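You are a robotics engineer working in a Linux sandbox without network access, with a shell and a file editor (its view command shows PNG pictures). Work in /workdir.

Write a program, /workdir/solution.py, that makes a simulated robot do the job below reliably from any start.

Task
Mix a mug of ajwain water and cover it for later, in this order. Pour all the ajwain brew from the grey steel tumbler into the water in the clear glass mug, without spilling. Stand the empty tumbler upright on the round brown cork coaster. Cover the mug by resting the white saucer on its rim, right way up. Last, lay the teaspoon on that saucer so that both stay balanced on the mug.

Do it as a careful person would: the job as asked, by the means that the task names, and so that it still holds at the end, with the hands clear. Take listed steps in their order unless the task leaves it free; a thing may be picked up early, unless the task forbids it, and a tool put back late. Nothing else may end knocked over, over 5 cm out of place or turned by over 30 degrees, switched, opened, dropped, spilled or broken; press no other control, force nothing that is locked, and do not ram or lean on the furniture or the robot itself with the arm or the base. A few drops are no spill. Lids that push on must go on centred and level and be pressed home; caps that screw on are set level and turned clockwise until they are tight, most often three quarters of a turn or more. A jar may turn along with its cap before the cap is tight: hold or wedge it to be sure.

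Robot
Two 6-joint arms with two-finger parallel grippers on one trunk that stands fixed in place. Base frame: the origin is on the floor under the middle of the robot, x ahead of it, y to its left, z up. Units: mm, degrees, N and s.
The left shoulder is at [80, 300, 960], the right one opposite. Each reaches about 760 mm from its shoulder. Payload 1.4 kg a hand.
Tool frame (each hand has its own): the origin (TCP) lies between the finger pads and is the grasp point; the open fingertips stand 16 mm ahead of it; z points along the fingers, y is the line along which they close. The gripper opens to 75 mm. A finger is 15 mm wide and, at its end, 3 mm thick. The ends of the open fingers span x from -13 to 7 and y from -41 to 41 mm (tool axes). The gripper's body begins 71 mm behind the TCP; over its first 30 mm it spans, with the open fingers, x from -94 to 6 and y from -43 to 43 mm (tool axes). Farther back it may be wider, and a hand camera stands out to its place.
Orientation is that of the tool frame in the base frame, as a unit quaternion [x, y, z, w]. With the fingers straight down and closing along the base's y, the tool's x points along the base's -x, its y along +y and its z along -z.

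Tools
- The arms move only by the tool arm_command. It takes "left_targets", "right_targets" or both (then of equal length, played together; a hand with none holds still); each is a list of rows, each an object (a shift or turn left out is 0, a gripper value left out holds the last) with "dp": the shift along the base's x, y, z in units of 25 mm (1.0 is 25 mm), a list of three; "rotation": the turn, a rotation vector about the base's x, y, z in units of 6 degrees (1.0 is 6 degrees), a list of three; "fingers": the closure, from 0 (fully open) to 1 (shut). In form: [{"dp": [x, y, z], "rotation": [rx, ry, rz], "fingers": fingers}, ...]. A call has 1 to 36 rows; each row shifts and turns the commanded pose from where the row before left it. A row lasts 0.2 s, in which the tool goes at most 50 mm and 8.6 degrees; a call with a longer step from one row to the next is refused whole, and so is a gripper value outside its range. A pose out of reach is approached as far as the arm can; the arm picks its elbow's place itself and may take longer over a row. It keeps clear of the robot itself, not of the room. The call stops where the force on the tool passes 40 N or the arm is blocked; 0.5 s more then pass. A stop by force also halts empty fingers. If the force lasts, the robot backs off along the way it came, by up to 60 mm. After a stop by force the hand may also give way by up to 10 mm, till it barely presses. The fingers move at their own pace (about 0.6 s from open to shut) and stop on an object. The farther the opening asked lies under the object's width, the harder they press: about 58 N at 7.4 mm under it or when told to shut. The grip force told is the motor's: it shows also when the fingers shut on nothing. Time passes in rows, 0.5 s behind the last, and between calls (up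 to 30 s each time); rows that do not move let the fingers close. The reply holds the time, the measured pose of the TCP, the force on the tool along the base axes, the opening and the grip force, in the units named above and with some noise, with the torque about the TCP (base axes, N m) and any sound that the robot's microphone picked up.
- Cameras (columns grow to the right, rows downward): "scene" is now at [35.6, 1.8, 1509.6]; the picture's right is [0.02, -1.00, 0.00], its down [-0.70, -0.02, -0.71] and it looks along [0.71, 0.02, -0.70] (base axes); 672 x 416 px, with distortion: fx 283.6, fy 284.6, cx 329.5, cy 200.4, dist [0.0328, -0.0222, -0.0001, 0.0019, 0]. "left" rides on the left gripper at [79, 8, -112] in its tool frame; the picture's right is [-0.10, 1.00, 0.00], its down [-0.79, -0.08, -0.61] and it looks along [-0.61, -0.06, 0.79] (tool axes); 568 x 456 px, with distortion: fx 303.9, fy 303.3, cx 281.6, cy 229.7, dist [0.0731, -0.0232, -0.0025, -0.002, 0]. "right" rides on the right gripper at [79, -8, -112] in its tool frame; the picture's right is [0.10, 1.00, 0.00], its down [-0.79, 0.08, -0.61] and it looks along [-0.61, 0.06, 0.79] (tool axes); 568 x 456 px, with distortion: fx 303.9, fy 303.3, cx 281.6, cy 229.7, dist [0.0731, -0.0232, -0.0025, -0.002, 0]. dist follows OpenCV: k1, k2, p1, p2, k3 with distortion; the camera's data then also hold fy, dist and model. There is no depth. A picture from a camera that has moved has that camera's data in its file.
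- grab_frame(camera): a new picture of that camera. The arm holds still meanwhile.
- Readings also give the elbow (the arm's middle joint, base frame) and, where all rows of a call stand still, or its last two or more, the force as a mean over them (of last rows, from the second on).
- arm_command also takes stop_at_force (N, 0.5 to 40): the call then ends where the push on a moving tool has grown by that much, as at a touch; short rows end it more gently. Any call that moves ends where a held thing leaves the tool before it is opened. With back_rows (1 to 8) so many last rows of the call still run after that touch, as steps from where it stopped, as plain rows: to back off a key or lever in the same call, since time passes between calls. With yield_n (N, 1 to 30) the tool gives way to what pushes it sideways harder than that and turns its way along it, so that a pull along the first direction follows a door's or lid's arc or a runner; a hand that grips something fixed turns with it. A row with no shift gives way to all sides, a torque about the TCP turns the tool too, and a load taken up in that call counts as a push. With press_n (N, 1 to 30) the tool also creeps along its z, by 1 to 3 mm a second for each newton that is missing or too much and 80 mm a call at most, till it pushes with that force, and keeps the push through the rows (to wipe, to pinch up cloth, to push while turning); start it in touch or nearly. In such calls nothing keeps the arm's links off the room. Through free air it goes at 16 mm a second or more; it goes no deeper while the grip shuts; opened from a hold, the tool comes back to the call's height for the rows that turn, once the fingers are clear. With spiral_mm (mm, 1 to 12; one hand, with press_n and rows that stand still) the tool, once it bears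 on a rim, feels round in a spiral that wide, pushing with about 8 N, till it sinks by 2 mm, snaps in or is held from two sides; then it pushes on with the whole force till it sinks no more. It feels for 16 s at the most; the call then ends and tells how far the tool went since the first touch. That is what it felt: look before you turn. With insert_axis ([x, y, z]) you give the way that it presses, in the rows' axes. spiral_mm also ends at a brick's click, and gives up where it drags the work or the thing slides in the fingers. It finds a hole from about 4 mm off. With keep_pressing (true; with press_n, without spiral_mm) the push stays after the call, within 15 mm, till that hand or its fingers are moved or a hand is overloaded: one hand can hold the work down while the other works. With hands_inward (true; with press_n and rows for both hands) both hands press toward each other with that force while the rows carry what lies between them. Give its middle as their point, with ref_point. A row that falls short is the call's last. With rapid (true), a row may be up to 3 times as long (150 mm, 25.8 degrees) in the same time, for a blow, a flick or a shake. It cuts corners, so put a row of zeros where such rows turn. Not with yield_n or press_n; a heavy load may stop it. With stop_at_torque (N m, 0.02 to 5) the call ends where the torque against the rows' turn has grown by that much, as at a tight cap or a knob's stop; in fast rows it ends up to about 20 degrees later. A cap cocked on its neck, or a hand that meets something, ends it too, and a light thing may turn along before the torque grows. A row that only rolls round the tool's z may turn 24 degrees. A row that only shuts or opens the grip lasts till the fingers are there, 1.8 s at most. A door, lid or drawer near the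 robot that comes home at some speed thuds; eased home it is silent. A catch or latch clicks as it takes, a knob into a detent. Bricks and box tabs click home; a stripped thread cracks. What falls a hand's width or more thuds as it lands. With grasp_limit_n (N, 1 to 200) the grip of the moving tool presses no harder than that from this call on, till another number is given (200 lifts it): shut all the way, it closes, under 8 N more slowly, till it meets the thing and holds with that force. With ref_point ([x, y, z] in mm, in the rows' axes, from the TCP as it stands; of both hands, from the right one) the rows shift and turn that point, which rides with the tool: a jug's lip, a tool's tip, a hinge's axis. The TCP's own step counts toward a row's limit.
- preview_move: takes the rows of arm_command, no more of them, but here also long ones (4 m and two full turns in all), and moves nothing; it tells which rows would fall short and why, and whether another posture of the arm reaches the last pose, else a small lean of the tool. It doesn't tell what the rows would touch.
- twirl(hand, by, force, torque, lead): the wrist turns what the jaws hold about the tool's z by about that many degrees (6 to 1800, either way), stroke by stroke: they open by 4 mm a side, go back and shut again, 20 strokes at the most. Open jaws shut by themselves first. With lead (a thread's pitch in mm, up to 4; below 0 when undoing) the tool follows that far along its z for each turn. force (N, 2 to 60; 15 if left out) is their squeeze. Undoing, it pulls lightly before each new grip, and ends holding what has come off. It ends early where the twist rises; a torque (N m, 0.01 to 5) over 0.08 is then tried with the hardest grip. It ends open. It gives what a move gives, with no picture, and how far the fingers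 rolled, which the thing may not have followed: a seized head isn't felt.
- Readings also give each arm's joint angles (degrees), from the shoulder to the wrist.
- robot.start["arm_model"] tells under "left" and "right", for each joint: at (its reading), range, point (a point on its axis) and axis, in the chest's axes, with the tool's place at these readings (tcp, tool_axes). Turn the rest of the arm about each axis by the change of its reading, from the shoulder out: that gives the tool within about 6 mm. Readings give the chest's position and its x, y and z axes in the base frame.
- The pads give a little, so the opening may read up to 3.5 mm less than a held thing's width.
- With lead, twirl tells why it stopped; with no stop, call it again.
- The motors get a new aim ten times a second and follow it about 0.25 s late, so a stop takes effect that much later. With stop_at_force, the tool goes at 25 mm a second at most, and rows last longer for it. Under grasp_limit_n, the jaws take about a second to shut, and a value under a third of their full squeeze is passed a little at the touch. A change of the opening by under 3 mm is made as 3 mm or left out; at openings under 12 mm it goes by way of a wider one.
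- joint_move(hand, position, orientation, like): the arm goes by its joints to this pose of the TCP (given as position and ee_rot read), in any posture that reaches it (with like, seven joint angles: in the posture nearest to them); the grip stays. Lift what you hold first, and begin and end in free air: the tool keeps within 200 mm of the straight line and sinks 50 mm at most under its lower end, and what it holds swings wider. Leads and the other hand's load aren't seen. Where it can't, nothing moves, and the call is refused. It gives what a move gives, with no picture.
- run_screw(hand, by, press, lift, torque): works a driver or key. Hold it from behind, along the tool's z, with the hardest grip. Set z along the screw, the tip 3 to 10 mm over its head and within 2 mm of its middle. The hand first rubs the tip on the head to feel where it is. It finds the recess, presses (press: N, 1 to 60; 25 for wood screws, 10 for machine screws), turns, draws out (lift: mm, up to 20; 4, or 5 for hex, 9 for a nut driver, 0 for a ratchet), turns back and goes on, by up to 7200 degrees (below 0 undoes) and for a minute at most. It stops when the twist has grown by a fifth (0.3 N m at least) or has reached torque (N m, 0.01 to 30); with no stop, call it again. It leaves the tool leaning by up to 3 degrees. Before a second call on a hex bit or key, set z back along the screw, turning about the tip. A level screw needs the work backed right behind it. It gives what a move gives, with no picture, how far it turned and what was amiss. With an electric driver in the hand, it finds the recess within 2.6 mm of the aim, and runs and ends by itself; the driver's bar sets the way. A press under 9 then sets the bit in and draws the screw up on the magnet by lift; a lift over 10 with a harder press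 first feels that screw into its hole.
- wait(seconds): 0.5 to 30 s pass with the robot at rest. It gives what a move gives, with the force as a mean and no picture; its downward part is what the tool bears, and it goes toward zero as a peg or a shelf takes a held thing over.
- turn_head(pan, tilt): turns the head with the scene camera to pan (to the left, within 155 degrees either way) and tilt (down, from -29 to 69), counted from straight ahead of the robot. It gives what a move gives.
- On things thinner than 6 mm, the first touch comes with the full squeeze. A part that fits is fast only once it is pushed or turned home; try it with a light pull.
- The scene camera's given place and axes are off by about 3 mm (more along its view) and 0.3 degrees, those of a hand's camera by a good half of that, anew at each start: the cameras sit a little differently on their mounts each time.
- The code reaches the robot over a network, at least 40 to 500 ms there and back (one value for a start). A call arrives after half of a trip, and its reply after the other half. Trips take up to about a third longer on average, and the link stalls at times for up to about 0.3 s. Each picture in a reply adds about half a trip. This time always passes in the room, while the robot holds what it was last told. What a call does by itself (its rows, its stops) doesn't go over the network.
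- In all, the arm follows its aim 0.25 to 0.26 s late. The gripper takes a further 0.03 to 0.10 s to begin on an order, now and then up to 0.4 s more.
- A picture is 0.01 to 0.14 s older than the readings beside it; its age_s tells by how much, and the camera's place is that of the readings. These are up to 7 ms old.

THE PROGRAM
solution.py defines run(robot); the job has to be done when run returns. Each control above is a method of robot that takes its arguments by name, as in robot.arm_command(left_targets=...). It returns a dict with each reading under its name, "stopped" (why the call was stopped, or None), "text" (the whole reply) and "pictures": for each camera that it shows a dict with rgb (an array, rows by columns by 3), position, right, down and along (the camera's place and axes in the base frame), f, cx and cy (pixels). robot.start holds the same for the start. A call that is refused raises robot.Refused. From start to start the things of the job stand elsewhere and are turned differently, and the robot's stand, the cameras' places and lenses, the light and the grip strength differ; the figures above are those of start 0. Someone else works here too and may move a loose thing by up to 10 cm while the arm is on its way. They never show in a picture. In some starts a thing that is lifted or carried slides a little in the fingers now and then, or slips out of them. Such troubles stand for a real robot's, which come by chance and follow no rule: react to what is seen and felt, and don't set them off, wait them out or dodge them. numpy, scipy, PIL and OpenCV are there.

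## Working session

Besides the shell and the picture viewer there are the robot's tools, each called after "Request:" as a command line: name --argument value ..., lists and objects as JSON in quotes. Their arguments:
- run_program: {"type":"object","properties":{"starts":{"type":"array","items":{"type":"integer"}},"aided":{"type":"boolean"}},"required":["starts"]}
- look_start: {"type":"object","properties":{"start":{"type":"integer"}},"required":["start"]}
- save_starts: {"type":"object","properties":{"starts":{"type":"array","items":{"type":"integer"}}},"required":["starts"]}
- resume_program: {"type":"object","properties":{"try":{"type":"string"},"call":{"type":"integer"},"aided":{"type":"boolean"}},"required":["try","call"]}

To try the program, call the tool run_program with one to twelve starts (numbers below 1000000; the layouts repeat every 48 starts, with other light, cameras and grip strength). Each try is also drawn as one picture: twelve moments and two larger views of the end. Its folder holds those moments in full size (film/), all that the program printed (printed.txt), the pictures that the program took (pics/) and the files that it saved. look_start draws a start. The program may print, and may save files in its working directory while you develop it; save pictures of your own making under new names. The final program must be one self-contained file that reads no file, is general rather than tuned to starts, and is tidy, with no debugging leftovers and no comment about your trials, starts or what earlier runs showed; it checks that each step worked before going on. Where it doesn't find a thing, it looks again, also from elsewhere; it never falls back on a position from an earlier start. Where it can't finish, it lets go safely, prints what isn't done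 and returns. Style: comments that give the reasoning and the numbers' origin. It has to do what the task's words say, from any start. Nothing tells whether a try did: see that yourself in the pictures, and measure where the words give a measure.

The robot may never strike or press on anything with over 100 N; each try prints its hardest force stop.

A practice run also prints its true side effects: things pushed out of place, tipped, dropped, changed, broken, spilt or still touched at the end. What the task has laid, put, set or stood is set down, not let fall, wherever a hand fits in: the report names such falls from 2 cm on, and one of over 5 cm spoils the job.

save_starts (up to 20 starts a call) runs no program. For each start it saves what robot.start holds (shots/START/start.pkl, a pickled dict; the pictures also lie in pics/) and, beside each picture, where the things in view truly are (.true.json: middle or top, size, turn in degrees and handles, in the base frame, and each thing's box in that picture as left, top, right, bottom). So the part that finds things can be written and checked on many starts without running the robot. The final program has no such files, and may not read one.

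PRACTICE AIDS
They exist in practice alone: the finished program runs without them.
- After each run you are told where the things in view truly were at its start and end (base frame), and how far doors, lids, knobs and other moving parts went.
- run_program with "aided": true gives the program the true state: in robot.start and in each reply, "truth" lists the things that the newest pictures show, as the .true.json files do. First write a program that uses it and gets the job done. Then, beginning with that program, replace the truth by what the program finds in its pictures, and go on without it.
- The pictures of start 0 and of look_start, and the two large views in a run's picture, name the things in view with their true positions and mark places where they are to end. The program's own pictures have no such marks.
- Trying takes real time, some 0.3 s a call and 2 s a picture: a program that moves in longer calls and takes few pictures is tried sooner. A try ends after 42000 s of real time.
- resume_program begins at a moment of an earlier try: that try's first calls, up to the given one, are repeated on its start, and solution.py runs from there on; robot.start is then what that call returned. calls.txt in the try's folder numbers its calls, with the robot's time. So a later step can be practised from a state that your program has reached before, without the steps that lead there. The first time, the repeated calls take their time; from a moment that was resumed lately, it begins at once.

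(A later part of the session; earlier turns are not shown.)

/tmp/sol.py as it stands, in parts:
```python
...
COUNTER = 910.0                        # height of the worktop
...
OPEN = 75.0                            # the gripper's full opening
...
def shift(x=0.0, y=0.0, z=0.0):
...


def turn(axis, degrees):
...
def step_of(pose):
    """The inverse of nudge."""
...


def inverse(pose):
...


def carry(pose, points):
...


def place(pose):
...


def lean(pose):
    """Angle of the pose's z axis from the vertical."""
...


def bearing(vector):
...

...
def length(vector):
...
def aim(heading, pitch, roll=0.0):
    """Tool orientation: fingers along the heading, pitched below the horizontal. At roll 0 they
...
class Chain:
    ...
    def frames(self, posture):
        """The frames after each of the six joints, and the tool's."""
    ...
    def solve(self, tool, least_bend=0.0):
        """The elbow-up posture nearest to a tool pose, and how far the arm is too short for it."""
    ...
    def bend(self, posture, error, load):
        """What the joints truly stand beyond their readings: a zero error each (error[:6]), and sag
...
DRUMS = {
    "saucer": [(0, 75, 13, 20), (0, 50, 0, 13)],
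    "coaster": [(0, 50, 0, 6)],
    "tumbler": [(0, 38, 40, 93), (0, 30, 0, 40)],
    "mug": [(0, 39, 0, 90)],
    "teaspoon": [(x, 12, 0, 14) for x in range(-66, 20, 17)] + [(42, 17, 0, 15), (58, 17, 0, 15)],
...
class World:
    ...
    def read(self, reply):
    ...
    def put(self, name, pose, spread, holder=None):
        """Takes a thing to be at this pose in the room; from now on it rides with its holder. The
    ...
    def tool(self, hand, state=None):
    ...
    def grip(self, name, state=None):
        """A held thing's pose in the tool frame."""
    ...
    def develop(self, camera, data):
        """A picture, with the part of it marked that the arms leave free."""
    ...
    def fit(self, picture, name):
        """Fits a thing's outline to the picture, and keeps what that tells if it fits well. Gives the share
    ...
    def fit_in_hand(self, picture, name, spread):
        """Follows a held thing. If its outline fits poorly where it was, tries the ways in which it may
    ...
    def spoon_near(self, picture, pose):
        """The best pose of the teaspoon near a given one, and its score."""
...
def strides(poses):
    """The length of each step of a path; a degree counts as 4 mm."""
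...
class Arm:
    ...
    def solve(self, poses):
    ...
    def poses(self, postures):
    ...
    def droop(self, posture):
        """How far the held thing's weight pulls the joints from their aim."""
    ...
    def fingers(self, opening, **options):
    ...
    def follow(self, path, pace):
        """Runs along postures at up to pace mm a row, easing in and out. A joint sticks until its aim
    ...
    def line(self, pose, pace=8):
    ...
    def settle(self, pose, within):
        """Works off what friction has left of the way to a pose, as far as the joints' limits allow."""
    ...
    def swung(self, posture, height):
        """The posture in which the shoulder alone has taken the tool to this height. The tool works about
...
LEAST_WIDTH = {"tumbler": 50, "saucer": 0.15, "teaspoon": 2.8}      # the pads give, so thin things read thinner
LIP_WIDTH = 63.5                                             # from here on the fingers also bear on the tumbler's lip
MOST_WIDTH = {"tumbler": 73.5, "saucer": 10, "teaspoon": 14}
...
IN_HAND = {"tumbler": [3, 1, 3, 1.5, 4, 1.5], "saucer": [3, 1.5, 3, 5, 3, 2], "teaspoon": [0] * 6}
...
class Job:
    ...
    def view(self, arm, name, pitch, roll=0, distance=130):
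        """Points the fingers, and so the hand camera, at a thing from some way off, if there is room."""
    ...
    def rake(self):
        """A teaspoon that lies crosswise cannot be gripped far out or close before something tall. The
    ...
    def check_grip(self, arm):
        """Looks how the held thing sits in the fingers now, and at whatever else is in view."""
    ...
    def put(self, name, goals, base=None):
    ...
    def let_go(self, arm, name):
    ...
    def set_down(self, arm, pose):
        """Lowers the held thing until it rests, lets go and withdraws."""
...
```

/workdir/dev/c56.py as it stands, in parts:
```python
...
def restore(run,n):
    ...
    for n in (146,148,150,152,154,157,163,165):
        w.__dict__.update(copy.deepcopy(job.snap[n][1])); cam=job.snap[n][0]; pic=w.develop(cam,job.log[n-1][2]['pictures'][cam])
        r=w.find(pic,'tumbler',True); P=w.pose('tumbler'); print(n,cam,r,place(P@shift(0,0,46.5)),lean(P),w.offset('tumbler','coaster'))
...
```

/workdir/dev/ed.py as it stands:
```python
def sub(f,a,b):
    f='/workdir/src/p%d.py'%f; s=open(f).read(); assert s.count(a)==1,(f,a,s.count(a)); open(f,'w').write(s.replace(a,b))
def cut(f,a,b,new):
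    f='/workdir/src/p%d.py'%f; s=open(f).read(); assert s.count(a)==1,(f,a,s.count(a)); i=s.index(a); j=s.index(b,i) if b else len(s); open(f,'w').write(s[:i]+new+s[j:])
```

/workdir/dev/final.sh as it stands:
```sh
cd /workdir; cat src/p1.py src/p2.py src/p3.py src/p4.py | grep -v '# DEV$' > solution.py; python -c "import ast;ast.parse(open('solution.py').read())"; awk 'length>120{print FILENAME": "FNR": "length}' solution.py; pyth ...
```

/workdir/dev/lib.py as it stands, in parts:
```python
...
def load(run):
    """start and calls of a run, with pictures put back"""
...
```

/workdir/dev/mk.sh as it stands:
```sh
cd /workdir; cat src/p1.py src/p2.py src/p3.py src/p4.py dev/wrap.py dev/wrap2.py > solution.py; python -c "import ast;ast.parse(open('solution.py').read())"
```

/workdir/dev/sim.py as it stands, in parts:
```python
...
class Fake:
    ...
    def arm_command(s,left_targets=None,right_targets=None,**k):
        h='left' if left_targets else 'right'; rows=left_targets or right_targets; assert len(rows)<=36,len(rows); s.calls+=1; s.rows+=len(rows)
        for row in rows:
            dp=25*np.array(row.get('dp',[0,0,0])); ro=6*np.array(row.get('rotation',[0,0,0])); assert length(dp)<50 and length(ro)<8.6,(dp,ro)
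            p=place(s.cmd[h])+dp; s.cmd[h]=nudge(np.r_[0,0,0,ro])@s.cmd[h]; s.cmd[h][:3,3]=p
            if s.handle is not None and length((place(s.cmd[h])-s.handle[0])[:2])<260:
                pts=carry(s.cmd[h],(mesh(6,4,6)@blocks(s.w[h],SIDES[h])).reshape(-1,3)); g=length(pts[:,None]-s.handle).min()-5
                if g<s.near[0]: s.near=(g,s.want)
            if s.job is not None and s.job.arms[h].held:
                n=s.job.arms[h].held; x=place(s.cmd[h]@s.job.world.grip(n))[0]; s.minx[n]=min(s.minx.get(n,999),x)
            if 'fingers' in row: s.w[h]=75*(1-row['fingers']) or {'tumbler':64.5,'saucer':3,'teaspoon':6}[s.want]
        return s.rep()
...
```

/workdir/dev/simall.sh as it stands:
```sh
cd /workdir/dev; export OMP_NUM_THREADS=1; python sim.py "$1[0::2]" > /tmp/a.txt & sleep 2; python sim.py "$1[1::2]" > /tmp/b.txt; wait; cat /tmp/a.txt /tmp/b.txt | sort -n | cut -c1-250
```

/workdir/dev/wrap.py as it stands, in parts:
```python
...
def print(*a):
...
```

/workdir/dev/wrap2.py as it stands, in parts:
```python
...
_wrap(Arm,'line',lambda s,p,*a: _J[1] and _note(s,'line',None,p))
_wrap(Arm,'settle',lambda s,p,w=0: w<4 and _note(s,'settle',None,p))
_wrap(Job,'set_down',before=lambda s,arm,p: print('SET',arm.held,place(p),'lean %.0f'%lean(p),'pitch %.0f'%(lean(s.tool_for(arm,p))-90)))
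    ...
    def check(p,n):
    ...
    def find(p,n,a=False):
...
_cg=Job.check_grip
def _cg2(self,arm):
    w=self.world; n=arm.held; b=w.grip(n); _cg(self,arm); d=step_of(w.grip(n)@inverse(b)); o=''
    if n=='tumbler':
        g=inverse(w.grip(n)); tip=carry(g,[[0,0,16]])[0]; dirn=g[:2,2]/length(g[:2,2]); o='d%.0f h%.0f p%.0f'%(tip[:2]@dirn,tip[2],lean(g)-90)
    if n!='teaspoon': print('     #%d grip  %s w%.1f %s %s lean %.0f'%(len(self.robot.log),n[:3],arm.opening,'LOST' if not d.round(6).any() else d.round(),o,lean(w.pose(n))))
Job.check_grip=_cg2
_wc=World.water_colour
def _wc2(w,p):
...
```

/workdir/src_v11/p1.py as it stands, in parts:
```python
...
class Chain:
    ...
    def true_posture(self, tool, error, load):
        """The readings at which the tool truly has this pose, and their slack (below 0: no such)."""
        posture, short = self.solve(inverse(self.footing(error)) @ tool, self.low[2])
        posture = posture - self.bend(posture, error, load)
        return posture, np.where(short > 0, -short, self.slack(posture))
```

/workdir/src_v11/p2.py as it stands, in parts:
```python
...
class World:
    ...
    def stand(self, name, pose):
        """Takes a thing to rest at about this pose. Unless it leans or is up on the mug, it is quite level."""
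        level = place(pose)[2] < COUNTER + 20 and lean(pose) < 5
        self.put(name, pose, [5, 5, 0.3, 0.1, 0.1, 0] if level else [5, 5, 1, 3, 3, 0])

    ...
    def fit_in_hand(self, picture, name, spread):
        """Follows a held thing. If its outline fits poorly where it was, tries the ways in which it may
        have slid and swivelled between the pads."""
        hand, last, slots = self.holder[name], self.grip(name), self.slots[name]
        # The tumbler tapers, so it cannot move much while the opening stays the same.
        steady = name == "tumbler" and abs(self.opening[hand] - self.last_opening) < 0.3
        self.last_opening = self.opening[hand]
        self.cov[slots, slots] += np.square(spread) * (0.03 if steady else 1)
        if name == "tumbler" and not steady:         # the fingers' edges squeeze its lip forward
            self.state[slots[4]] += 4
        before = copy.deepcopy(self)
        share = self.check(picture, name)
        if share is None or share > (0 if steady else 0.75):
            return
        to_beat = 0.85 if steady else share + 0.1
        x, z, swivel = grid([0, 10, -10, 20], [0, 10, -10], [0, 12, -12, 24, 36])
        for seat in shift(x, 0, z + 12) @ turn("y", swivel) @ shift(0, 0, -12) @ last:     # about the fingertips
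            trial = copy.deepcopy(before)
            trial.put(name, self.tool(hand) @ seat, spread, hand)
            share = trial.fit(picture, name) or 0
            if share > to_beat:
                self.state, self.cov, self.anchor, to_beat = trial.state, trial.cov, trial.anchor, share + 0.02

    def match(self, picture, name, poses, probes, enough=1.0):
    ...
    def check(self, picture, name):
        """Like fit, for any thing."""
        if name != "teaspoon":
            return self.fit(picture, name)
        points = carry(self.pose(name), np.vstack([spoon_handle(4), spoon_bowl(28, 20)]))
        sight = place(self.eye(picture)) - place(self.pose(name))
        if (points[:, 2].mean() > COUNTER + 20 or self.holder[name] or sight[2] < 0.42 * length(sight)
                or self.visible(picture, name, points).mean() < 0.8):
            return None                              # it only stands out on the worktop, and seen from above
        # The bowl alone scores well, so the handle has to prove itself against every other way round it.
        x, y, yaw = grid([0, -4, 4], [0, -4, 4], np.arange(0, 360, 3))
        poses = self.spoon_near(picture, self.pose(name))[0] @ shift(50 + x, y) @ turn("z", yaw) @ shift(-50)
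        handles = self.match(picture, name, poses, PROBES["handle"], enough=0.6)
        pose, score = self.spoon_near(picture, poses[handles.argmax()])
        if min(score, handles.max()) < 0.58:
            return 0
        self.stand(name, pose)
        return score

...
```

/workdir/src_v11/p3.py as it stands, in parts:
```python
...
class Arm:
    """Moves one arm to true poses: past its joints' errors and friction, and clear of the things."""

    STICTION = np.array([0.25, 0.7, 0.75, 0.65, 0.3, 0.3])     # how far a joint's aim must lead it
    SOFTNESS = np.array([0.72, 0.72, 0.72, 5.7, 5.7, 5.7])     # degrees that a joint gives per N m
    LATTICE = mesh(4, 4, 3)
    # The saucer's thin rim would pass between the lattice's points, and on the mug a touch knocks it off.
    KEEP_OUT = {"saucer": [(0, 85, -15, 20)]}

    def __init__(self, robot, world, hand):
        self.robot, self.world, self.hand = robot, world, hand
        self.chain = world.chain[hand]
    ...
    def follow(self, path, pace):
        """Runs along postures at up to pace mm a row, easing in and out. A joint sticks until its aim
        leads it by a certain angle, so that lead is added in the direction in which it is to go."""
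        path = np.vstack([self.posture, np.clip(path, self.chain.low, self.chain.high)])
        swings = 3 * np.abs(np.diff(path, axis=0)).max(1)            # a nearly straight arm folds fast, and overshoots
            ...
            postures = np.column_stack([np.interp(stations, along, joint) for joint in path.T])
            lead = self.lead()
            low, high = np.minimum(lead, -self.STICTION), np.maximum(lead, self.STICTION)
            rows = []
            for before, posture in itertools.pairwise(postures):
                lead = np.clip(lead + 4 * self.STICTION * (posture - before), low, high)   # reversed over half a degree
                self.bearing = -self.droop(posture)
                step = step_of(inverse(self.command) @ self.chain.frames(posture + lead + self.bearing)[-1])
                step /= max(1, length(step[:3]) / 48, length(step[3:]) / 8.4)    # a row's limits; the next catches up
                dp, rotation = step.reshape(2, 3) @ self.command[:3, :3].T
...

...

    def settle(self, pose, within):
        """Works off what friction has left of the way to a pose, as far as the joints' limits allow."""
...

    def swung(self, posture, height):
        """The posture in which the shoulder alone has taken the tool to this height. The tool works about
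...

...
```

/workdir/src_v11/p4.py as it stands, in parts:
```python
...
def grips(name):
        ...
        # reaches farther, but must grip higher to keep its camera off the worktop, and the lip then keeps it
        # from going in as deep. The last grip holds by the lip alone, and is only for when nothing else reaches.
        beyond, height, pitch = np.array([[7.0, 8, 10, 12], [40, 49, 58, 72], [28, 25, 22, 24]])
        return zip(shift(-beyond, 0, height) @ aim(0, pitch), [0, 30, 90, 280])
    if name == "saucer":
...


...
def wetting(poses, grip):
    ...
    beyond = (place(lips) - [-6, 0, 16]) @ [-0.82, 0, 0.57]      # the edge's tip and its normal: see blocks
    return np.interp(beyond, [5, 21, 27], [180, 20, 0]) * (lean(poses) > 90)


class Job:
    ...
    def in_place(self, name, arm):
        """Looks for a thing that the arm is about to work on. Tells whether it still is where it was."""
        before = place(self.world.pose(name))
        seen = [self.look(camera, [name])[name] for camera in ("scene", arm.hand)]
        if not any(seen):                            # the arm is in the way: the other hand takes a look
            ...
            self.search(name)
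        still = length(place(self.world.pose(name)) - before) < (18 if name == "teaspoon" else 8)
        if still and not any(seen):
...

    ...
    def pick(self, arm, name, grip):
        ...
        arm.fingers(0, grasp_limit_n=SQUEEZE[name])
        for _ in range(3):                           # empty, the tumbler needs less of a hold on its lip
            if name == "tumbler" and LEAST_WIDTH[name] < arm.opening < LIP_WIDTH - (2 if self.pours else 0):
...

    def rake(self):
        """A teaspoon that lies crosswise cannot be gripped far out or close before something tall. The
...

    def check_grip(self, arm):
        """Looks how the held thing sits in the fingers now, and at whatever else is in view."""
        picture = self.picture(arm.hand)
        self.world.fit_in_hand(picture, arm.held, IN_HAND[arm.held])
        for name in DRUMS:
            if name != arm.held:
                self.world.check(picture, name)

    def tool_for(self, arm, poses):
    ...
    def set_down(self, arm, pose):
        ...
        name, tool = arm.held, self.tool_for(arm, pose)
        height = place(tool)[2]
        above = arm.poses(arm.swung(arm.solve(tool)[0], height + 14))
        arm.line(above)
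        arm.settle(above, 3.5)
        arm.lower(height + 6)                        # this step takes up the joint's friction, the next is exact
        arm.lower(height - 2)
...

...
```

```bash
cd /workdir/dev; python - <<'E'
from ed import *
# elbow limit keeps the tool on its line
sub(1,'''        posture = posture - self.bend(posture, error, load)
        return posture, np.where(short > 0, -short, self.slack(posture))''','''        posture = posture - self.bend(posture, error, load)
        slack = np.where(short > 0, -short, self.slack(posture))
        # Where the elbow is at its limit, shoulder and wrist make up for it: the tool stays short, but on its line.
        return posture + np.maximum(self.low[2] - posture[..., 2:3], 0) * [0, -0.5, 1, -0.5, 0, 0], slack''')
# round things have no turn
sub(2,'''        level = place(pose)[2] < COUNTER + 20 and lean(pose) < 5
''','''        if name != "teaspoon":                       # a round thing always counts as facing ahead
            pose = pose @ turn("z", -bearing(pose[:3, 0]))
        level = place(pose)[2] < COUNTER + 20 and lean(pose) < 5
''')
sub(2,'''        pose, score = self.spoon_near(picture, poses[handles.argmax()])
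''','''        # From afar the handle's end glints like a bowl, so the whole is also tried end for end.
        pose, score = max((self.spoon_near(picture, poses[handles.argmax()] @ turn("z", way)) for way in (0, 180)),
                          key=lambda trial: trial[1])
''')
sub(2,'''        have slid and swivelled between the pads."""''','''        have slid and swivelled between the pads. Tells what check does."""''')
sub(2,'''        if share is None or share > (0 if steady else 0.75):
            return
''','''        if share is None or share > (0 if steady else 0.75):
            return share
''')
sub(2,'''            share = trial.fit(picture, name) or 0
            if share > to_beat:
                self.state, self.cov, self.anchor, to_beat = trial.state, trial.cov, trial.anchor, share + 0.02
''','''            if (fits := trial.fit(picture, name) or 0) > to_beat:
                self.state, self.cov, self.anchor = trial.state, trial.cov, trial.anchor
                share, to_beat = fits, fits + 0.02
        return share
''')
# leads
sub(3,'np.array([0.25, 0.7, 0.75, 0.65, 0.3, 0.3])     #','np.array([0.25, 0.7, 0.5, 0.45, 0.25, 0.25])    #')
sub(3,'''            lead = self.lead()
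            low, high = np.minimum(lead, -self.STICTION), np.maximum(lead, self.STICTION)
            rows = []
            for before, posture in itertools.pairwise(postures):
                lead = np.clip(lead + 4 * self.STICTION * (posture - before), low, high)   # reversed over half a degree
                self.bearing = -self.droop(posture)
                step = step_of(inverse(self.command) @ self.chain.frames(posture + lead + self.bearing)[-1])
''','''            # The robot's aim wanders by a millimetre, which is degrees to a nearly straight elbow. So a lead beyond
            # what friction explains is not taken back on a turn, but fades within a few seconds as the aim does.
            lead = np.clip(self.lead(), -self.STICTION, self.STICTION)
            wander, rows = self.lead() - lead, []
            for before, posture in itertools.pairwise(postures):
                lead += 4 * self.STICTION * (posture - before)       # reversed over half a degree
                lead, wander = np.clip(lead, -self.STICTION, self.STICTION), 0.92 * wander
                self.bearing = -self.droop(posture)
                step = step_of(inverse(self.command) @ self.chain.frames(posture + lead + wander + self.bearing)[-1])
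''')
cut(3,'    def settle(self','    def swung(','''    def settle(self, pose, within, leeway=0):
        """Works off what friction has left of the way to a pose, as far as the joints' limits allow. The tool
        may stay above or below it by the leeway."""
        exact, height = np.clip(self.solve(pose)[0], self.chain.low, self.chain.high), place(pose)[2]
        for _ in range(5):
            goal = self.swung(exact, np.clip(place(self.pose)[2], height - leeway, height + leeway))
            if strides(self.poses(np.stack([self.posture, goal])))[0] < within:
                break
            self.follow(goal, 8)

''')
# in_place
sub(4,'''        before = place(self.world.pose(name))
        seen = [''','''        marks = [[x, 0, 0] for x, *_ in DRUMS[name]]     # on its axis, or all along the teaspoon
        before = carry(self.world.pose(name), marks)
        seen = [''')
sub(4,'''length(place(self.world.pose(name)) - before) < (18 if name == "teaspoon" else 8)''','''length(carry(self.world.pose(name), marks) - before).max() < (22 if name == "teaspoon" else 8)''')
# pick
cut(4,'''        for _ in range(3):                           # empty, the tumbler''','    def rake(','''        if name == "tumbler" and lean(tool) > 108:   # a flat hand does not get to its lip
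            self.deepen(arm, tool)
        if not LEAST_WIDTH[name] < arm.opening < MOST_WIDTH[name]:
            self.misses[arm.hand, grip.tobytes()] += 1
            return self.let_go(arm, name)
        spot = arm.pose @ inverse(grip)
        world.put(name, spot, IN_HAND[name], arm.hand)
        world.load[arm.hand] = self.weight[name]
        arm.line(shift(0, 0, 30) @ arm.pose)
        if self.check_grip(arm) == 0 and not self.misses[arm.hand, grip.tobytes()]:
            self.misses[arm.hand, grip.tobytes()] += 1       # it does not sit in the fingers as meant
            self.set_down(arm, spot)

    def deepen(self, arm, tool):
        """Takes the tumbler a little deeper until the fingers bear on its lip too: from a shallower grip it
        creeps out. Empty, it needs less of that."""
        for depth in (3, 6, 9):
            if LEAST_WIDTH["tumbler"] < arm.opening < LIP_WIDTH - (2 if self.pours else 0):
                arm.fingers(OPEN)
                arm.settle(shift(*depth * tool[:2, 2]) @ tool, 2)
                arm.fingers(0)

''')
sub(4,'''        """Looks how the held thing sits in the fingers now, and at whatever else is in view."""
        picture = self.picture(arm.hand)
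        self.world.fit_in_hand(picture, arm.held, IN_HAND[arm.held])
        for name in DRUMS:
            if name != arm.held:
                self.world.check(picture, name)
''','''        """Looks how the held thing sits in the fingers now, and at whatever else is in view. Gives 0 if the
        held thing should show, but does not."""
        picture = self.picture(arm.hand)
        share = self.world.fit_in_hand(picture, arm.held, IN_HAND[arm.held])
        for name in DRUMS:
            if name != arm.held:
                self.world.check(picture, name)
        return share
''')
sub(4,'''        height = place(tool)[2]
        above = arm.poses(arm.swung(arm.solve(tool)[0], height + 14))
        arm.line(above)
        arm.settle(above, 3.5)
''','''        posture, height = arm.solve(tool)[0], place(tool)[2]
        if name == "teaspoon":                       # a nearly straight arm wavers in height, and could press on it
            height += np.interp(posture[2], [20, 35], [5, 0])
        above = arm.poses(arm.swung(posture, height + 16))
        arm.line(above)
        arm.settle(above, 3.5, leeway=6)
''')
sub(4,'''        # from going in as deep. The last grip holds by the lip alone, and is only for when nothing else reaches.
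        beyond, height, pitch = np.array([[7.0, 8, 10, 12], [40, 49, 58, 72], [28, 25, 22, 24]])
        return zip(shift(-beyond, 0, height) @ aim(0, pitch), [0, 30, 90, 280])''','''        # from going in as deep. The fourth grip holds by the lip alone, and is only for when nothing else reaches.
        # The last is flat and low, to pour far out: it can only be had where the camera hangs over the worktop's edge.
        beyond, height, pitch = np.array([[7.0, 8, 10, 12, 2], [40, 49, 58, 72, 42], [28, 25, 22, 24, 12]])
        return zip(shift(-beyond, 0, height) @ aim(0, pitch), [0, 30, 90, 280, 50])''')
sub(4,'[5, 21, 27], [180, 20, 0]','[5, 21, 27], [300, 30, 0]')
s=open('wrap2.py').read(); open('wrap2.py','w').write(s)
s=open('wrap.py').read()
s=s.replace("b=w.grip(n); _cg(self,arm); d=","b=w.grip(n); _sh=_cg(self,arm); d=").replace("o,lean(w.pose(n))))\nJob.check_grip","o,lean(w.pose(n))))\n    return _sh\nJob.check_grip").replace("lambda s,p,w=0: w<4","lambda s,p,w=0,**k: w<4")
open('wrap.py','w').write(s)
s=open('sim.py').read()
s=s.replace("{'tumbler':64.5,","{'tumbler':64.5,")
open('sim.py','w').write(s)
E
grep -n "_sh" wrap.py | head -3; sh simall.sh "[19,22,24,32,33,47,18,13]"
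```

```text
13 23s 220 90 tum:R1 36 <spin 78 wet 22 el 26> 20 [off 4 lean 6 sl 9 gap 78] 2 sau:R0 1 49 tea:R21 27 [off 0 lean 14 sl 15 gap 100] Done.  x 511(+3) 603(-18) 405(-10)
18 19s 210 54 tum:L0 54 54 <spin 78 wet 23 el 23> 0 [off 0 lean 0 sl 61 gap 100] 4 sau:R1 1 25 tea:R21 17 [off 0 lean 8 sl 13 gap 100] Done.  x 485(+0) 636(-6) 430(+4)
19 47s 251 13r tum:L0 194 13r [off 292 lean 0 sl 49 gap 63] 82 tum:L4 9 <spin 78 wet 28 el 27> 20 [off 0 lean 10 sl 48 gap 100] 2 sau:R1 1 73 tea:R6 59 59 [off 10 lean 12 sl 10 gap 100] Done.  x 466(-82) 652(-28) 469(+3)
22 34s 271 108 tum:R4 31 <spin 78 wet 28 el 22> 23 [off 0 lean 10 sl 15 gap 69] 101 tea:L0 3 [off 349 lean 0 sl 45 gap 55] 2 sau:R1 1 103 tea:R0 65 65 [off 10 lean 12 sl 7 gap 100] Done.  x 474(+3) 526(-29) 694(+4)
24 88s 301 26r tum:L0 inf 26r [off 254 lean 0 sl 49 gap 53] 131 tum:R4 26 <spin 78 wet 28 el 22> inf 46r [off 284 lean 0 sl 34 gap 41] 124 tum:L1 94 94 [off 12 lean 10 sl 6 gap 100] 2 sau:R1 1 116 tea:R0 64 64 [off 10 lean 12 sl 8 gap 100] Done.  x 4
32 24s 227 66 tum:L0 65 65 <spin 78 wet 23 el 20> 1 [off 0 lean 0 sl 29 gap 63] 3 sau:R0 1 53 tea:R15 32 [off 0 lean 14 sl 8 gap 82] Done.  x 468(+4) 644(-41) 485(+3)
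33 19s 219 94 tum:L1 64 64 <spin 78 wet 22 el 21> 0 [off 0 lean 0 sl 63 gap 100] 2 sau:R0 1 78 tea:L21 45 [off 8 lean 14 sl 7 gap 99] Done.  x 489(+5) 646(+4) 449(+2)
47 29s 251 121 tum:R0 71 71 <spin 78 wet 23 el 24> inf 0r [off 301 lean 0 sl 66 gap 53] 0 tum:L0 0 [off 0 lean 0 sl 51 gap 100] 2 sau:R1 1 67 tea:R6 53 53 [off 0 lean 12 sl 10 gap 100] Done.  x 457(+4) 666(-2) 419(+4)
```

```bash
cd /workdir/dev; grep -n "_cg2\|w<4" wrap.py wrap2.py | cut -c1-120; python - <<'E'
for f in ('wrap.py','wrap2.py'):
    s=open(f).read()
    s=s.replace("b=w.grip(n); _cg(self,arm); d=","b=w.grip(n); _sh=_cg(self,arm); d=").replace("o,lean(w.pose(n))))\nJob.check_grip","o,lean(w.pose(n))))\n    return _sh\nJob.check_grip").replace("lambda s,p,w=0: w<4","lambda s,p,w=0,**k: w<4")
    open(f,'w').write(s)
E
grep -c "_sh" wrap.py wrap2.py; cat > c66.py <<'E'
from c56 import *
job,w=restore('043_start238',122)
for n in (118,120,122):
    w.__dict__.update(copy.deepcopy(job.snap[n][1])); cam=job.snap[n][0]; pic=w.develop(cam,job.log[n-1][2]['pictures'][cam])
    for m in ('saucer','coaster','tumbler','mug'): w.check(pic,m)
    r=w.check(pic,'teaspoon') or w.find(pic,'teaspoon'); P=w.pose('teaspoon'); print(n,r,place(P),bearing(P[:3,0]))
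E
python c66.py; cd ..; sh dev/final.sh; sh dev/mk.sh
```

```text
wrap2.py:25:_wrap(Arm,'settle',lambda s,p,w=0: w<4 and _note(s,'settle',None,p))
wrap2.py:64:def _cg2(self,arm):
wrap2.py:69:Job.check_grip=_cg2
wrap.py:0
wrap2.py:4
118 False [ 390.58 -196.11  910.  ] -28.165628897657356
120 False [ 390.58 -196.11  910.  ] -28.165628897657356
122 0.6237316 [ 473.15 -243.47  910.  ] -34.73595300271985
1672 solution.py
```

Request:
run_program --starts '[262,264,307,238,310,312]'

```text
start 262: the program ran to its end; ended at 475 s after 175 calls; force stops 0; side effects: none; picture: runs/044_start262/film.png
truly, at the start (base frame, mm): steel tumbler middle [471.0, 80.0, 957.0], turned -144.0 degrees; glass mug middle [758.0, -50.0, 955.0], turned 50.0 degrees; coaster middle [609.0, 133.0, 913.0], turned -137.0 degrees; saucer middle [690.0, -306.0, 920.0], turned -82.0 degrees; rim of the glass mug top [748.0, -61.0, 1000.0], turned -142.0 degrees; teaspoon middle [555.0, -112.0, 918.0], turned -82.0 degrees; kitchen scale tare button middle [678.0, 409.0, 929.0], slid to -0.0 (shut 0.0, open 2.0); right counter cupboard door middle [424.0, -309.0, 511.0], turned to 0.0 degrees (shut 0.0, open 108.0); top drawer middle [622.0, 590.0, 779.0], slid to 0.0 (shut 0.0, open 475.0); left counter cupboard door middle [424.0, 89.0, 511.0], turned to 0.0 degrees (shut 0.0, open 108.0)
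truly, at the end (base frame, mm): steel tumbler middle [606.0, 130.0, 963.0], turned -143.0 degrees; glass mug middle [758.0, -50.0, 955.0], turned 49.0 degrees; coaster middle [609.0, 133.0, 913.0], turned -137.0 degrees; saucer middle [747.0, -60.0, 1008.0], turned -61.0 degrees; rim of the glass mug top [748.0, -61.0, 1000.0], turned -143.0 degrees; teaspoon middle [726.0, -66.0, 1020.0], turned 21.0 degrees
truly, parts that move: kitchen scale tare button slides from 0 (shut) to 2 (open) mm: -0 at the start, -0 to -0 on the way, -0 at the end; right counter cupboard door turns from 0 (shut) to 108 (open) degrees: 0 at the start, 0 to 0 on the way, 0 at the end; top drawer slides from 0 (shut) to 475 (open) mm: 0 at the start, 0 to 0 on the way, 0 at the end; left counter cupboard door turns from 0 (shut) to 108 (open) degrees: 0 at the start, 0 to 0 on the way, 0 at the end; grinder dial turns from 0 (shut) to 144 (open) degrees: 0 at the start, 0 to 0 on the way, 0 at the end; kettle switch turns from 0 (shut) to 14 (open) degrees: 0 at the start, 0 to 0 on the way, 0 at the end; kettle lid turns from 0 (shut) to 82 (open) degrees: -0 at the start, -0 to -0 on the way, -0 at the end; narrow unit drawer slides from 0 (shut) to 475 (open) mm: 0 at the start, 0 to 0 on the way, 0 at the end
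Done.

start 264: the program ran to its end; ended at 3941 s after 1138 calls; force stops 0; side effects: none; picture: runs/044_start264/film.png
truly, at the start (base frame, mm): steel tumbler middle [642.0, 321.0, 957.0], turned 57.0 degrees; glass mug middle [743.0, -9.0, 955.0], turned 9.0 degrees; coaster middle [816.0, 230.0, 913.0], turned 78.0 degrees; saucer middle [641.0, -170.0, 920.0], turned -76.0 degrees; rim of the glass mug top [728.0, -11.0, 1000.0], turned 177.0 degrees; teaspoon middle [545.0, 53.0, 918.0], turned 76.0 degrees; left counter cupboard door middle [524.0, 239.0, 511.0], turned to 0.0 degrees (shut 0.0, open 108.0); right counter cupboard door middle [524.0, -159.0, 511.0], turned to 0.0 degrees (shut 0.0, open 108.0); narrow unit drawer middle [724.0, -560.0, 781.0], slid to 0.0 (shut 0.0, open 475.0)
truly, at the end (base frame, mm): steel tumbler middle [794.0, 231.0, 963.0], turned 36.0 degrees; glass mug middle [743.0, -9.0, 955.0], turned 9.0 degrees; coaster middle [816.0, 230.0, 913.0], turned 78.0 degrees; saucer middle [641.0, -170.0, 920.0], turned -76.0 degrees; rim of the glass mug top [728.0, -11.0, 1000.0], turned 177.0 degrees; teaspoon middle [545.0, 53.0, 918.0], turned 76.0 degrees
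truly, parts that move: left counter cupboard door turns from 0 (shut) to 108 (open) degrees: 0 at the start, 0 to 0 on the way, 0 at the end; right counter cupboard door turns from 0 (shut) to 108 (open) degrees: 0 at the start, 0 to 0 on the way, 0 at the end; narrow unit drawer slides from 0 (shut) to 475 (open) mm: 0 at the start, 0 to 0 on the way, 0 at the end; grinder dial turns from 0 (shut) to 144 (open) degrees: 0 at the start, 0 to 0 on the way, 0 at the end; kettle switch turns from 0 (shut) to 14 (open) degrees: 0 at the start, 0 to 0 on the way, 0 at the end; kitchen scale tare button slides from 0 (shut) to 2 (open) mm: -0 at the start, -0 to -0 on the way, -0 at the end; kettle lid turns from 0 (shut) to 82 (open) degrees: -0 at the start, -0 to -0 on the way, -0 at the end; top drawer slides from 0 (shut) to 475 (open) mm: 0 at the start, 0 to 0 on the way, 0 at the end
Trouble: neither arm can take the tumbler to its place.
Trouble: could not get hold of the tumbler.
Trouble: could not get hold of the tumbler.
Trouble: could not get hold of the tumbler.
Trouble: could not get hold of the tumbler.
Trouble: could not get hold of the tumbler.
Trouble: could not get hold of the tumbler.
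Cannot go on: 7 attempts have failed. Not done, or not checked at the end: stand the tumbler on the coaster; cover the mug with the saucer; lay the teaspoon on the saucer.

start 307: the program ran to its end; ended at 368 s after 152 calls; force stops 0; side effects: none; picture: runs/044_start307/film.png
truly, at the start (base frame, mm): steel tumbler middle [548.0, 288.0, 957.0], turned -180.0 degrees; glass mug middle [712.0, 0.0, 955.0], turned 46.0 degrees; coaster middle [695.0, 268.0, 913.0], turned 176.0 degrees; saucer middle [680.0, -207.0, 920.0], turned -31.0 degrees; rim of the glass mug top [702.0, -11.0, 1000.0], turned -146.0 degrees; teaspoon middle [466.0, -21.0, 918.0], turned -10.0 degrees; right counter cupboard door middle [424.0, -259.0, 511.0], turned to 0.0 degrees (shut 0.0, open 108.0); kitchen scale tare button middle [678.0, 459.0, 929.0], slid to -0.0 (shut 0.0, open 2.0); left counter cupboard door middle [424.0, 139.0, 511.0], turned to 0.0 degrees (shut 0.0, open 108.0)
truly, at the end (base frame, mm): steel tumbler middle [695.0, 267.0, 963.0], turned 179.0 degrees; glass mug middle [714.0, -1.0, 955.0], turned 45.0 degrees; coaster middle [695.0, 268.0, 913.0], turned 176.0 degrees; saucer middle [704.0, -12.0, 1008.0], turned -14.0 degrees; rim of the glass mug top [703.0, -12.0, 1000.0], turned -147.0 degrees; teaspoon middle [676.0, 4.0, 1018.0], turned -24.0 degrees
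truly, parts that move: right counter cupboard door turns from 0 (shut) to 108 (open) degrees: 0 at the start, 0 to 0 on the way, 0 at the end; kitchen scale tare button slides from 0 (shut) to 2 (open) mm: -0 at the start, -0 to -0 on the way, -0 at the end; left counter cupboard door turns from 0 (shut) to 108 (open) degrees: 0 at the start, 0 to 0 on the way, 0 at the end; grinder dial turns from 0 (shut) to 144 (open) degrees: 0 at the start, 0 to 0 on the way, 0 at the end; kettle switch turns from 0 (shut) to 14 (open) degrees: 0 at the start, 0 to 0 on the way, 0 at the end; kettle lid turns from 0 (shut) to 82 (open) degrees: -0 at the start, -0 to -0 on the way, -0 at the end; top drawer slides from 0 (shut) to 475 (open) mm: 0 at the start, 0 to 0 on the way, 0 at the end; narrow unit drawer slides from 0 (shut) to 475 (open) mm: 0 at the start, 0 to 0 on the way, 0 at the end
Done.

start 238: the program ran to its end; ended at 329 s after 143 calls; force stops 0; side effects: none; picture: runs/044_start238/film.png
truly, at the start (base frame, mm): steel tumbler middle [536.0, 89.0, 957.0], turned -52.0 degrees; glass mug middle [546.0, -144.0, 955.0], turned -67.0 degrees; coaster middle [724.0, -84.0, 913.0], turned 22.0 degrees; saucer middle [645.0, -369.0, 920.0], turned -135.0 degrees; rim of the glass mug top [540.0, -130.0, 1000.0], turned 101.0 degrees; teaspoon middle [389.0, -193.0, 918.0], turned -31.0 degrees; kitchen scale tare button middle [628.0, 309.0, 929.0], slid to -0.0 (shut 0.0, open 2.0); top drawer middle [572.0, 490.0, 779.0], slid to 0.0 (shut 0.0, open 475.0); kitchen scale middle [710.0, 370.0, 919.0], turned -86.0 degrees
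truly, at the end (base frame, mm): steel tumbler middle [722.0, -82.0, 963.0], turned -50.0 degrees; glass mug middle [546.0, -144.0, 955.0], turned -67.0 degrees; coaster middle [724.0, -84.0, 913.0], turned 22.0 degrees; saucer middle [539.0, -130.0, 1008.0], turned -109.0 degrees; rim of the glass mug top [540.0, -130.0, 1000.0], turned 101.0 degrees; teaspoon middle [530.0, -138.0, 1021.0], turned 39.0 degrees; top drawer middle [572.0, 490.0, 779.0], slid to 0.0 (shut 0.0, open 475.0)
truly, parts that move: kitchen scale tare button slides from 0 (shut) to 2 (open) mm: -0 at the start, -0 to -0 on the way, -0 at the end; top drawer slides from 0 (shut) to 475 (open) mm: 0 at the start, 0 to 0 on the way, 0 at the end; grinder dial turns from 0 (shut) to 144 (open) degrees: 0 at the start, 0 to 0 on the way, 0 at the end; kettle switch turns from 0 (shut) to 14 (open) degrees: 0 at the start, 0 to 0 on the way, 0 at the end; kettle lid turns from 0 (shut) to 82 (open) degrees: -0 at the start, -0 to -0 on the way, -0 at the end
Done.

start 310: the program ran to its end; ended at 502 s after 192 calls; force stops 0; side effects: none; picture: runs/044_start310/film.png
truly, at the start (base frame, mm): steel tumbler middle [471.0, 80.0, 957.0], turned -144.0 degrees; glass mug middle [758.0, -50.0, 955.0], turned 50.0 degrees; coaster middle [609.0, 133.0, 913.0], turned -137.0 degrees; saucer middle [690.0, -306.0, 920.0], turned -82.0 degrees; rim of the glass mug top [748.0, -61.0, 1000.0], turned -142.0 degrees; teaspoon middle [555.0, -112.0, 918.0], turned -82.0 degrees; kitchen scale tare button middle [678.0, 409.0, 929.0], slid to -0.0 (shut 0.0, open 2.0); right counter cupboard door middle [424.0, -309.0, 511.0], turned to 0.0 degrees (shut 0.0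, open 108.0); top drawer middle [622.0, 590.0, 779.0], slid to 0.0 (shut 0.0, open 475.0); left counter cupboard door middle [424.0, 89.0, 511.0], turned to 0.0 degrees (shut 0.0, open 108.0)
truly, at the end (base frame, mm): steel tumbler middle [605.0, 133.0, 963.0], turned -114.0 degrees; glass mug middle [758.0, -50.0, 955.0], turned 50.0 degrees; coaster middle [609.0, 133.0, 913.0], turned -138.0 degrees; saucer middle [747.0, -60.0, 1008.0], turned -61.0 degrees; rim of the glass mug top [748.0, -61.0, 1000.0], turned -142.0 degrees; teaspoon middle [720.0, -69.0, 1019.0], turned 20.0 degrees
truly, parts that move: kitchen scale tare button slides from 0 (shut) to 2 (open) mm: -0 at the start, -0 to -0 on the way, -0 at the end; right counter cupboard door turns from 0 (shut) to 108 (open) degrees: 0 at the start, 0 to 0 on the way, 0 at the end; top drawer slides from 0 (shut) to 475 (open) mm: 0 at the start, 0 to 0 on the way, 0 at the end; left counter cupboard door turns from 0 (shut) to 108 (open) degrees: 0 at the start, 0 to 0 on the way, 0 at the end; grinder dial turns from 0 (shut) to 144 (open) degrees: 0 at the start, 0 to 0 on the way, 0 at the end; kettle switch turns from 0 (shut) to 14 (open) degrees: 0 at the start, 0 to 0 on the way, 0 at the end; kettle lid turns from 0 (shut) to 82 (open) degrees: -0 at the start, -0 to -0 on the way, -0 at the end; narrow unit drawer slides from 0 (shut) to 475 (open) mm: 0 at the start, 0 to 0 on the way, 0 at the end
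Trouble: the teaspoon slipped out of the fingers.
Done.

start 312: the program ran to its end; ended at 615 s after 217 calls; force stops 0; side effects: none; picture: runs/044_start312/film.png
truly, at the start (base frame, mm): steel tumbler middle [642.0, 321.0, 957.0], turned 57.0 degrees; glass mug middle [743.0, -9.0, 955.0], turned 9.0 degrees; coaster middle [816.0, 230.0, 913.0], turned 78.0 degrees; saucer middle [641.0, -170.0, 920.0], turned -76.0 degrees; rim of the glass mug top [728.0, -11.0, 1000.0], turned 177.0 degrees; teaspoon middle [545.0, 53.0, 918.0], turned 76.0 degrees; left counter cupboard door middle [524.0, 239.0, 511.0], turned to 0.0 degrees (shut 0.0, open 108.0); right counter cupboard door middle [524.0, -159.0, 511.0], turned to 0.0 degrees (shut 0.0, open 108.0); narrow unit drawer middle [724.0, -560.0, 781.0], slid to 0.0 (shut 0.0, open 475.0)
truly, at the end (base frame, mm): steel tumbler middle [801.0, 236.0, 963.0], turned 58.0 degrees; glass mug middle [743.0, -9.0, 955.0], turned 9.0 degrees; coaster middle [816.0, 230.0, 913.0], turned 78.0 degrees; saucer middle [727.0, -10.0, 1008.0], turned -66.0 degrees; rim of the glass mug top [728.0, -11.0, 1000.0], turned 177.0 degrees; teaspoon middle [709.0, -19.0, 1020.0], turned 24.0 degrees
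truly, parts that move: left counter cupboard door turns from 0 (shut) to 108 (open) degrees: 0 at the start, 0 to 0 on the way, 0 at the end; right counter cupboard door turns from 0 (shut) to 108 (open) degrees: 0 at the start, 0 to 0 on the way, 0 at the end; narrow unit drawer slides from 0 (shut) to 475 (open) mm: 0 at the start, 0 to 0 on the way, 0 at the end; grinder dial turns from 0 (shut) to 144 (open) degrees: 0 at the start, 0 to 0 on the way, 0 at the end; kettle switch turns from 0 (shut) to 14 (open) degrees: 0 at the start, 0 to 0 on the way, 0 at the end; kitchen scale tare button slides from 0 (shut) to 2 (open) mm: -0 at the start, -0 to -0 on the way, -0 at the end; kettle lid turns from 0 (shut) to 82 (open) degrees: -0 at the start, -0 to -0 on the way, -0 at the end; top drawer slides from 0 (shut) to 475 (open) mm: 0 at the start, 0 to 0 on the way, 0 at the end
Done.
```

```bash
cd /workdir; grep -v "^     #[0-9]* \(scene\|left\|right\) " runs/044_start264/dev.txt | cut -c1-150 | sed -n 1,110p
```

```text
fetch tumbler 24.527173877170405 69.3550819860939 True
PICK tumbler left 0
 119 #40 line    l err [-0.2 -0.2  0.7 -0.1 -0.2  0. ] w 75.0 | est [633.2 319.1 956.5] 0 | 
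 119 #40 settle  l err [-0.2 -0.2  0.7 -0.1 -0.2  0. ] w 75.0 | est [633.2 319.1 956.5] 0 | 
 120 #41 jaws0   l  w 61.9 | est [633.2 319.1 956.5] 0 | 
 121 #42 jaws75  l  w 75.0 | est [633.2 319.1 956.5] 0 | 
 122 #43 settle  l err [ 0.5 -0.2  0.2  0.   0.2 -0. ] w 75.0 | est [633.2 319.1 956.5] 0 | 
 124 #44 jaws0   l  w 67.5 | est [633.2 319.1 956.5] 0 | 
 127 #45 line    l err [ 1.3  0.   1.  -0.1  0.  -0.1] w 67.5 | est [637.  319.7 986.2] 0 | 
     #46 grip  tum w67.5 [-1.  0. -1.  0. -2. -1.] d7 h30 p30 lean 2
fetch tumbler inf 0 False
fetch tumbler 24.51127937242402 67.99098017346537 True
     #48 grip  tum w67.5 [ 0. -0. -1.  0.  1.  0.] d8 h30 p29 lean 1
 138 #49 line    l err [ 1.8 -0.1  3.   0.1 -0.5 -0.2] w 67.5 | est [557.4 209.9 984.5] 0 | 
SET tumbler [555.7 210.  910. ] lean 0 pitch 29
 140 #50 line    l err [-1.2 -0.7  1.  -0.2  0.1 -0.1] w 67.5 | est [554.5 209.2 973.6] 2 | 
 140 #50 settle  l err [-1.2 -0.7  1.  -0.2  0.1 -0.1] w 67.5 | est [554.5 209.2 973.6] 2 | 
 146 #54 jaws75  l  w 75.0 | est [555.8 208.8 956.5] 0 | 
 148 #55 line    l err [ 1.   0.7 -3.   0.2  0.5  0.3] w 75.0 | est [555.8 208.8 956.5] 0 | 
 151 #56 line    l err [0.3 0.3 0.3 0.1 0.4 0.2] w 75.0 | est [555.8 208.8 956.5] 0 | 
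fetch tumbler 122.8769929380727 67.96865523126945 False
PICK tumbler right 4
 182 #68 line    r err [ 0.3 -0.6  2.7  0.4 -0.2 -0.1] w 75.0 | est [556.7 212.4 956.8] 0 | 
 183 #69 settle  r err [ 0.1 -0.2  1.  -0.1 -0.1  0.1] w 75.0 | est [556.7 212.4 956.8] 0 | 
 184 #70 jaws0   r  w 63.1 | est [556.7 212.4 956.8] 0 | 
 187 #71 line    r err [ 0.9 -0.  -2.   0.  -0.2 -0.1] w 62.9 | est [557.9 212.  984.3] 0 | 
     #72 grip  tum w62.9 [ 1.  0. -2. -0.  3.  0.] d16 h40 p9 lean 3
fetch tumbler 17.045405206654095 0 False
     #74 grip  tum w64.8 [17.  1.  1. -0. 14.  0.] d14 h61 p-5 lean 14
fetch tumbler 69.34749045817927 0 False
fetch tumbler 69.34749045817927 61.74123717138272 False
     #78 grip  tum w64.6 [ 0. -0.  0.  0. -0.  0.] d13 h61 p-4 lean 1
 207 #81 line    r err [-0.7  0.  -0.7  0.1 -0.1  0.3] w 64.8 | est [ 562.1  -26.  1018.7] 0 | 
water nan nan
     #85 grip  tum w64.8 [ 0.  0.  0. -0.  0.  0.] d13 h62 p-3 lean 45
     #87 grip  tum w64.8 [ 0.  0. -0. -0. -0.  0.] d13 h62 p-3 lean 60
     #89 grip  tum w64.4 [-0. -0. -0.  0.  1. -0.] d13 h62 p-4 lean 83
     #91 grip  tum w64.4 [ 0. -1. -1.  0. -0.  0.] d13 h63 p-4 lean 106
     #97 grip  tum w64.4 [-0.  0.  0. -0. -1.  0.] d13 h62 p-3 lean 1
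water nan nan
fetch tumbler inf 0 False
fetch tumbler 68.66143645715282 238.49918912690745 True
     #100 grip  tum w64.4 [-0.  0.  0. -0.  0. -0.] d13 h62 p-4 lean 6
 285 #101 line    r err [ 0.9  0.6  1.9  0.5 -0.2 -0.1] w 64.4 | est [530.9 213.1 985.8] 6 | 
SET tumbler [525.7 210.  912.7] lean 6 pitch 2
 287 #102 line    r err [-0.7 -0.2 -1.  -0.   0.2  0. ] w 64.4 | est [528.8 212.3 973.5] 5 | 
 287 #102 settle  r err [-0.7 -0.2 -1.  -0.   0.2  0. ] w 64.4 | est [528.8 212.3 973.5] 5 | 
 293 #106 jaws75  r  w 75.0 | est [525.4 210.5 956.5] 0 | 
 295 #107 line    r err [-0.1 -1.4 -6.7 -0.6  0.3  0.3] w 75.0 | est [525.4 210.5 956.5] 0 | 
 298 #108 line    r err [-0.6 -1.1 -4.  -0.3  0.2  0.2] w 75.0 | est [525.4 210.5 956.5] 0 | 
fetch tumbler 238.53536137197398 238.53536137197398 False
PICK tumbler left 2
 333 #118 line    l err [ 0.6  0.1 -1.2  0.1  0.6  0.1] w 75.0 | est [523.  210.2 956.8] 0 | 
 335 #120 settle  l err [-0.6 -0.1 -0.3  0.   0.  -0.2] w 75.0 | est [523.  210.2 956.8] 0 | 
 337 #121 jaws0   l  w 66.9 | est [523.  210.2 956.8] 0 | 
 339 #122 line    l err [ 0.3  0.5  1.1 -0.1 -0.1  0.1] w 66.9 | est [522.4 210.4 987. ] 0 | 
     #123 grip  tum w66.9 [-3.  1.  2. -1.  0.  1.] d2 h50 p22 lean 1
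fetch tumbler 168.39337158440773 0 False
fetch tumbler 168.39337158440773 240.0423731020264 False
     #125 grip  tum w66.9 [-1.  0.  1. -0.  1. -0.] d1 h50 p21 lean 6
 356 #128 line    l err [ 1.4  0.5  1.7 -0.1 -0.3  0.2] w 66.9 | est [ 724.5  237.8 1000.6] 6 | 
SET tumbler [781.3 231.7 930.3] lean 6 pitch 14
 361 #129 line    l err [ 0.1 -2.3  4.9 -0.1 -0.1 -0.2] w 66.9 | est [776.2 229.7 998. ] 7 | 
 361 #129 settle  l err [ 0.1 -2.3  4.9 -0.1 -0.1 -0.2] w 66.9 | est [776.2 229.7 998. ] 7 | 
 367 #133 jaws75  l  w 75.0 | est [782.7 229.4 962.1] 0 | 
 370 #134 line    l err [ 0.1  0.2 -6.6  0.   0.4 -0. ] w 75.0 | est [782.7 229.4 962.1] 0 | 
 373 #135 line    l err [ 0.7  0.5  1.1 -0.1 -0.5  0.1] w 75.0 | est [782.7 229.4 962.1] 0 | 
 397 #141 settle  l err [0.5 1.7 1.6 0.  0.1 0.4] w 30.0 | est [768.3 230.  962. ] 0 | 
 406 #143 line    l err [ 0.2 -0.   0.1  0.3  0.5  0.1] w 30.0 | est [768.3 230.  962. ] 0 | 
 411 #144 line    l err [ 1.5  0.2  0.1 -0.2 -0.2 -0.2] w 30.0 | est [768.3 230.  962. ] 0 | 
fetch tumbler 237.8984090995362 237.8984090995362 False
PICK tumbler left 2
fetch tumbler 237.37376956224708 237.37376956224708 False
PICK tumbler left 2
fetch tumbler inf 237.47253827081087 False
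Trouble: neither arm can take the tumbler to its place.
 507 #168 line    l err [2.  1.1 0.3 0.  0.1 0. ] w 75.0 | est [765.2  84.2 956.4] 0 | 
fetch tumbler 237.2574155073478 237.2574155073478 False
PICK tumbler left 2
fetch tumbler 236.66131689577537 236.66131689577537 False
PICK tumbler left 2
fetch tumbler 236.67947105413293 236.67947105413293 False
PICK tumbler left 2
fetch tumbler 236.52232785375898 236.52232785375898 False
PICK tumbler left 2
fetch tumbler 236.50904440356783 236.50904440356783 False
PICK tumbler left 2
fetch tumbler 236.24698903997117 236.24698903997117 False
PICK tumbler left 2
fetch tumbler 236.0347231892489 236.0347231892489 False
PICK tumbler left 2
fetch tumbler 235.94214731477635 235.94214731477635 False
PICK tumbler left 2
Trouble: could not get hold of the tumbler.
fetch tumbler 235.31467114816854 235.31467114816854 False
PICK tumbler left 2
fetch tumbler 234.8488444638824 234.8488444638824 False
PICK tumbler left 2
fetch tumbler 233.9475824824599 233.9475824824599 False
PICK tumbler left 2
fetch tumbler 233.25559813407713 233.25559813407713 False
PICK tumbler left 2
fetch tumbler 232.84203938181773 232.84203938181773 False
PICK tumbler left 2
fetch tumbler 232.13568837571592 232.13568837571592 False
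PICK tumbler left 2
fetch tumbler 232.04764264773445 232.04764264773445 False
PICK tumbler left 2
fetch tumbler 231.6662225028571 231.6662225028571 False
PICK tumbler left 2
```

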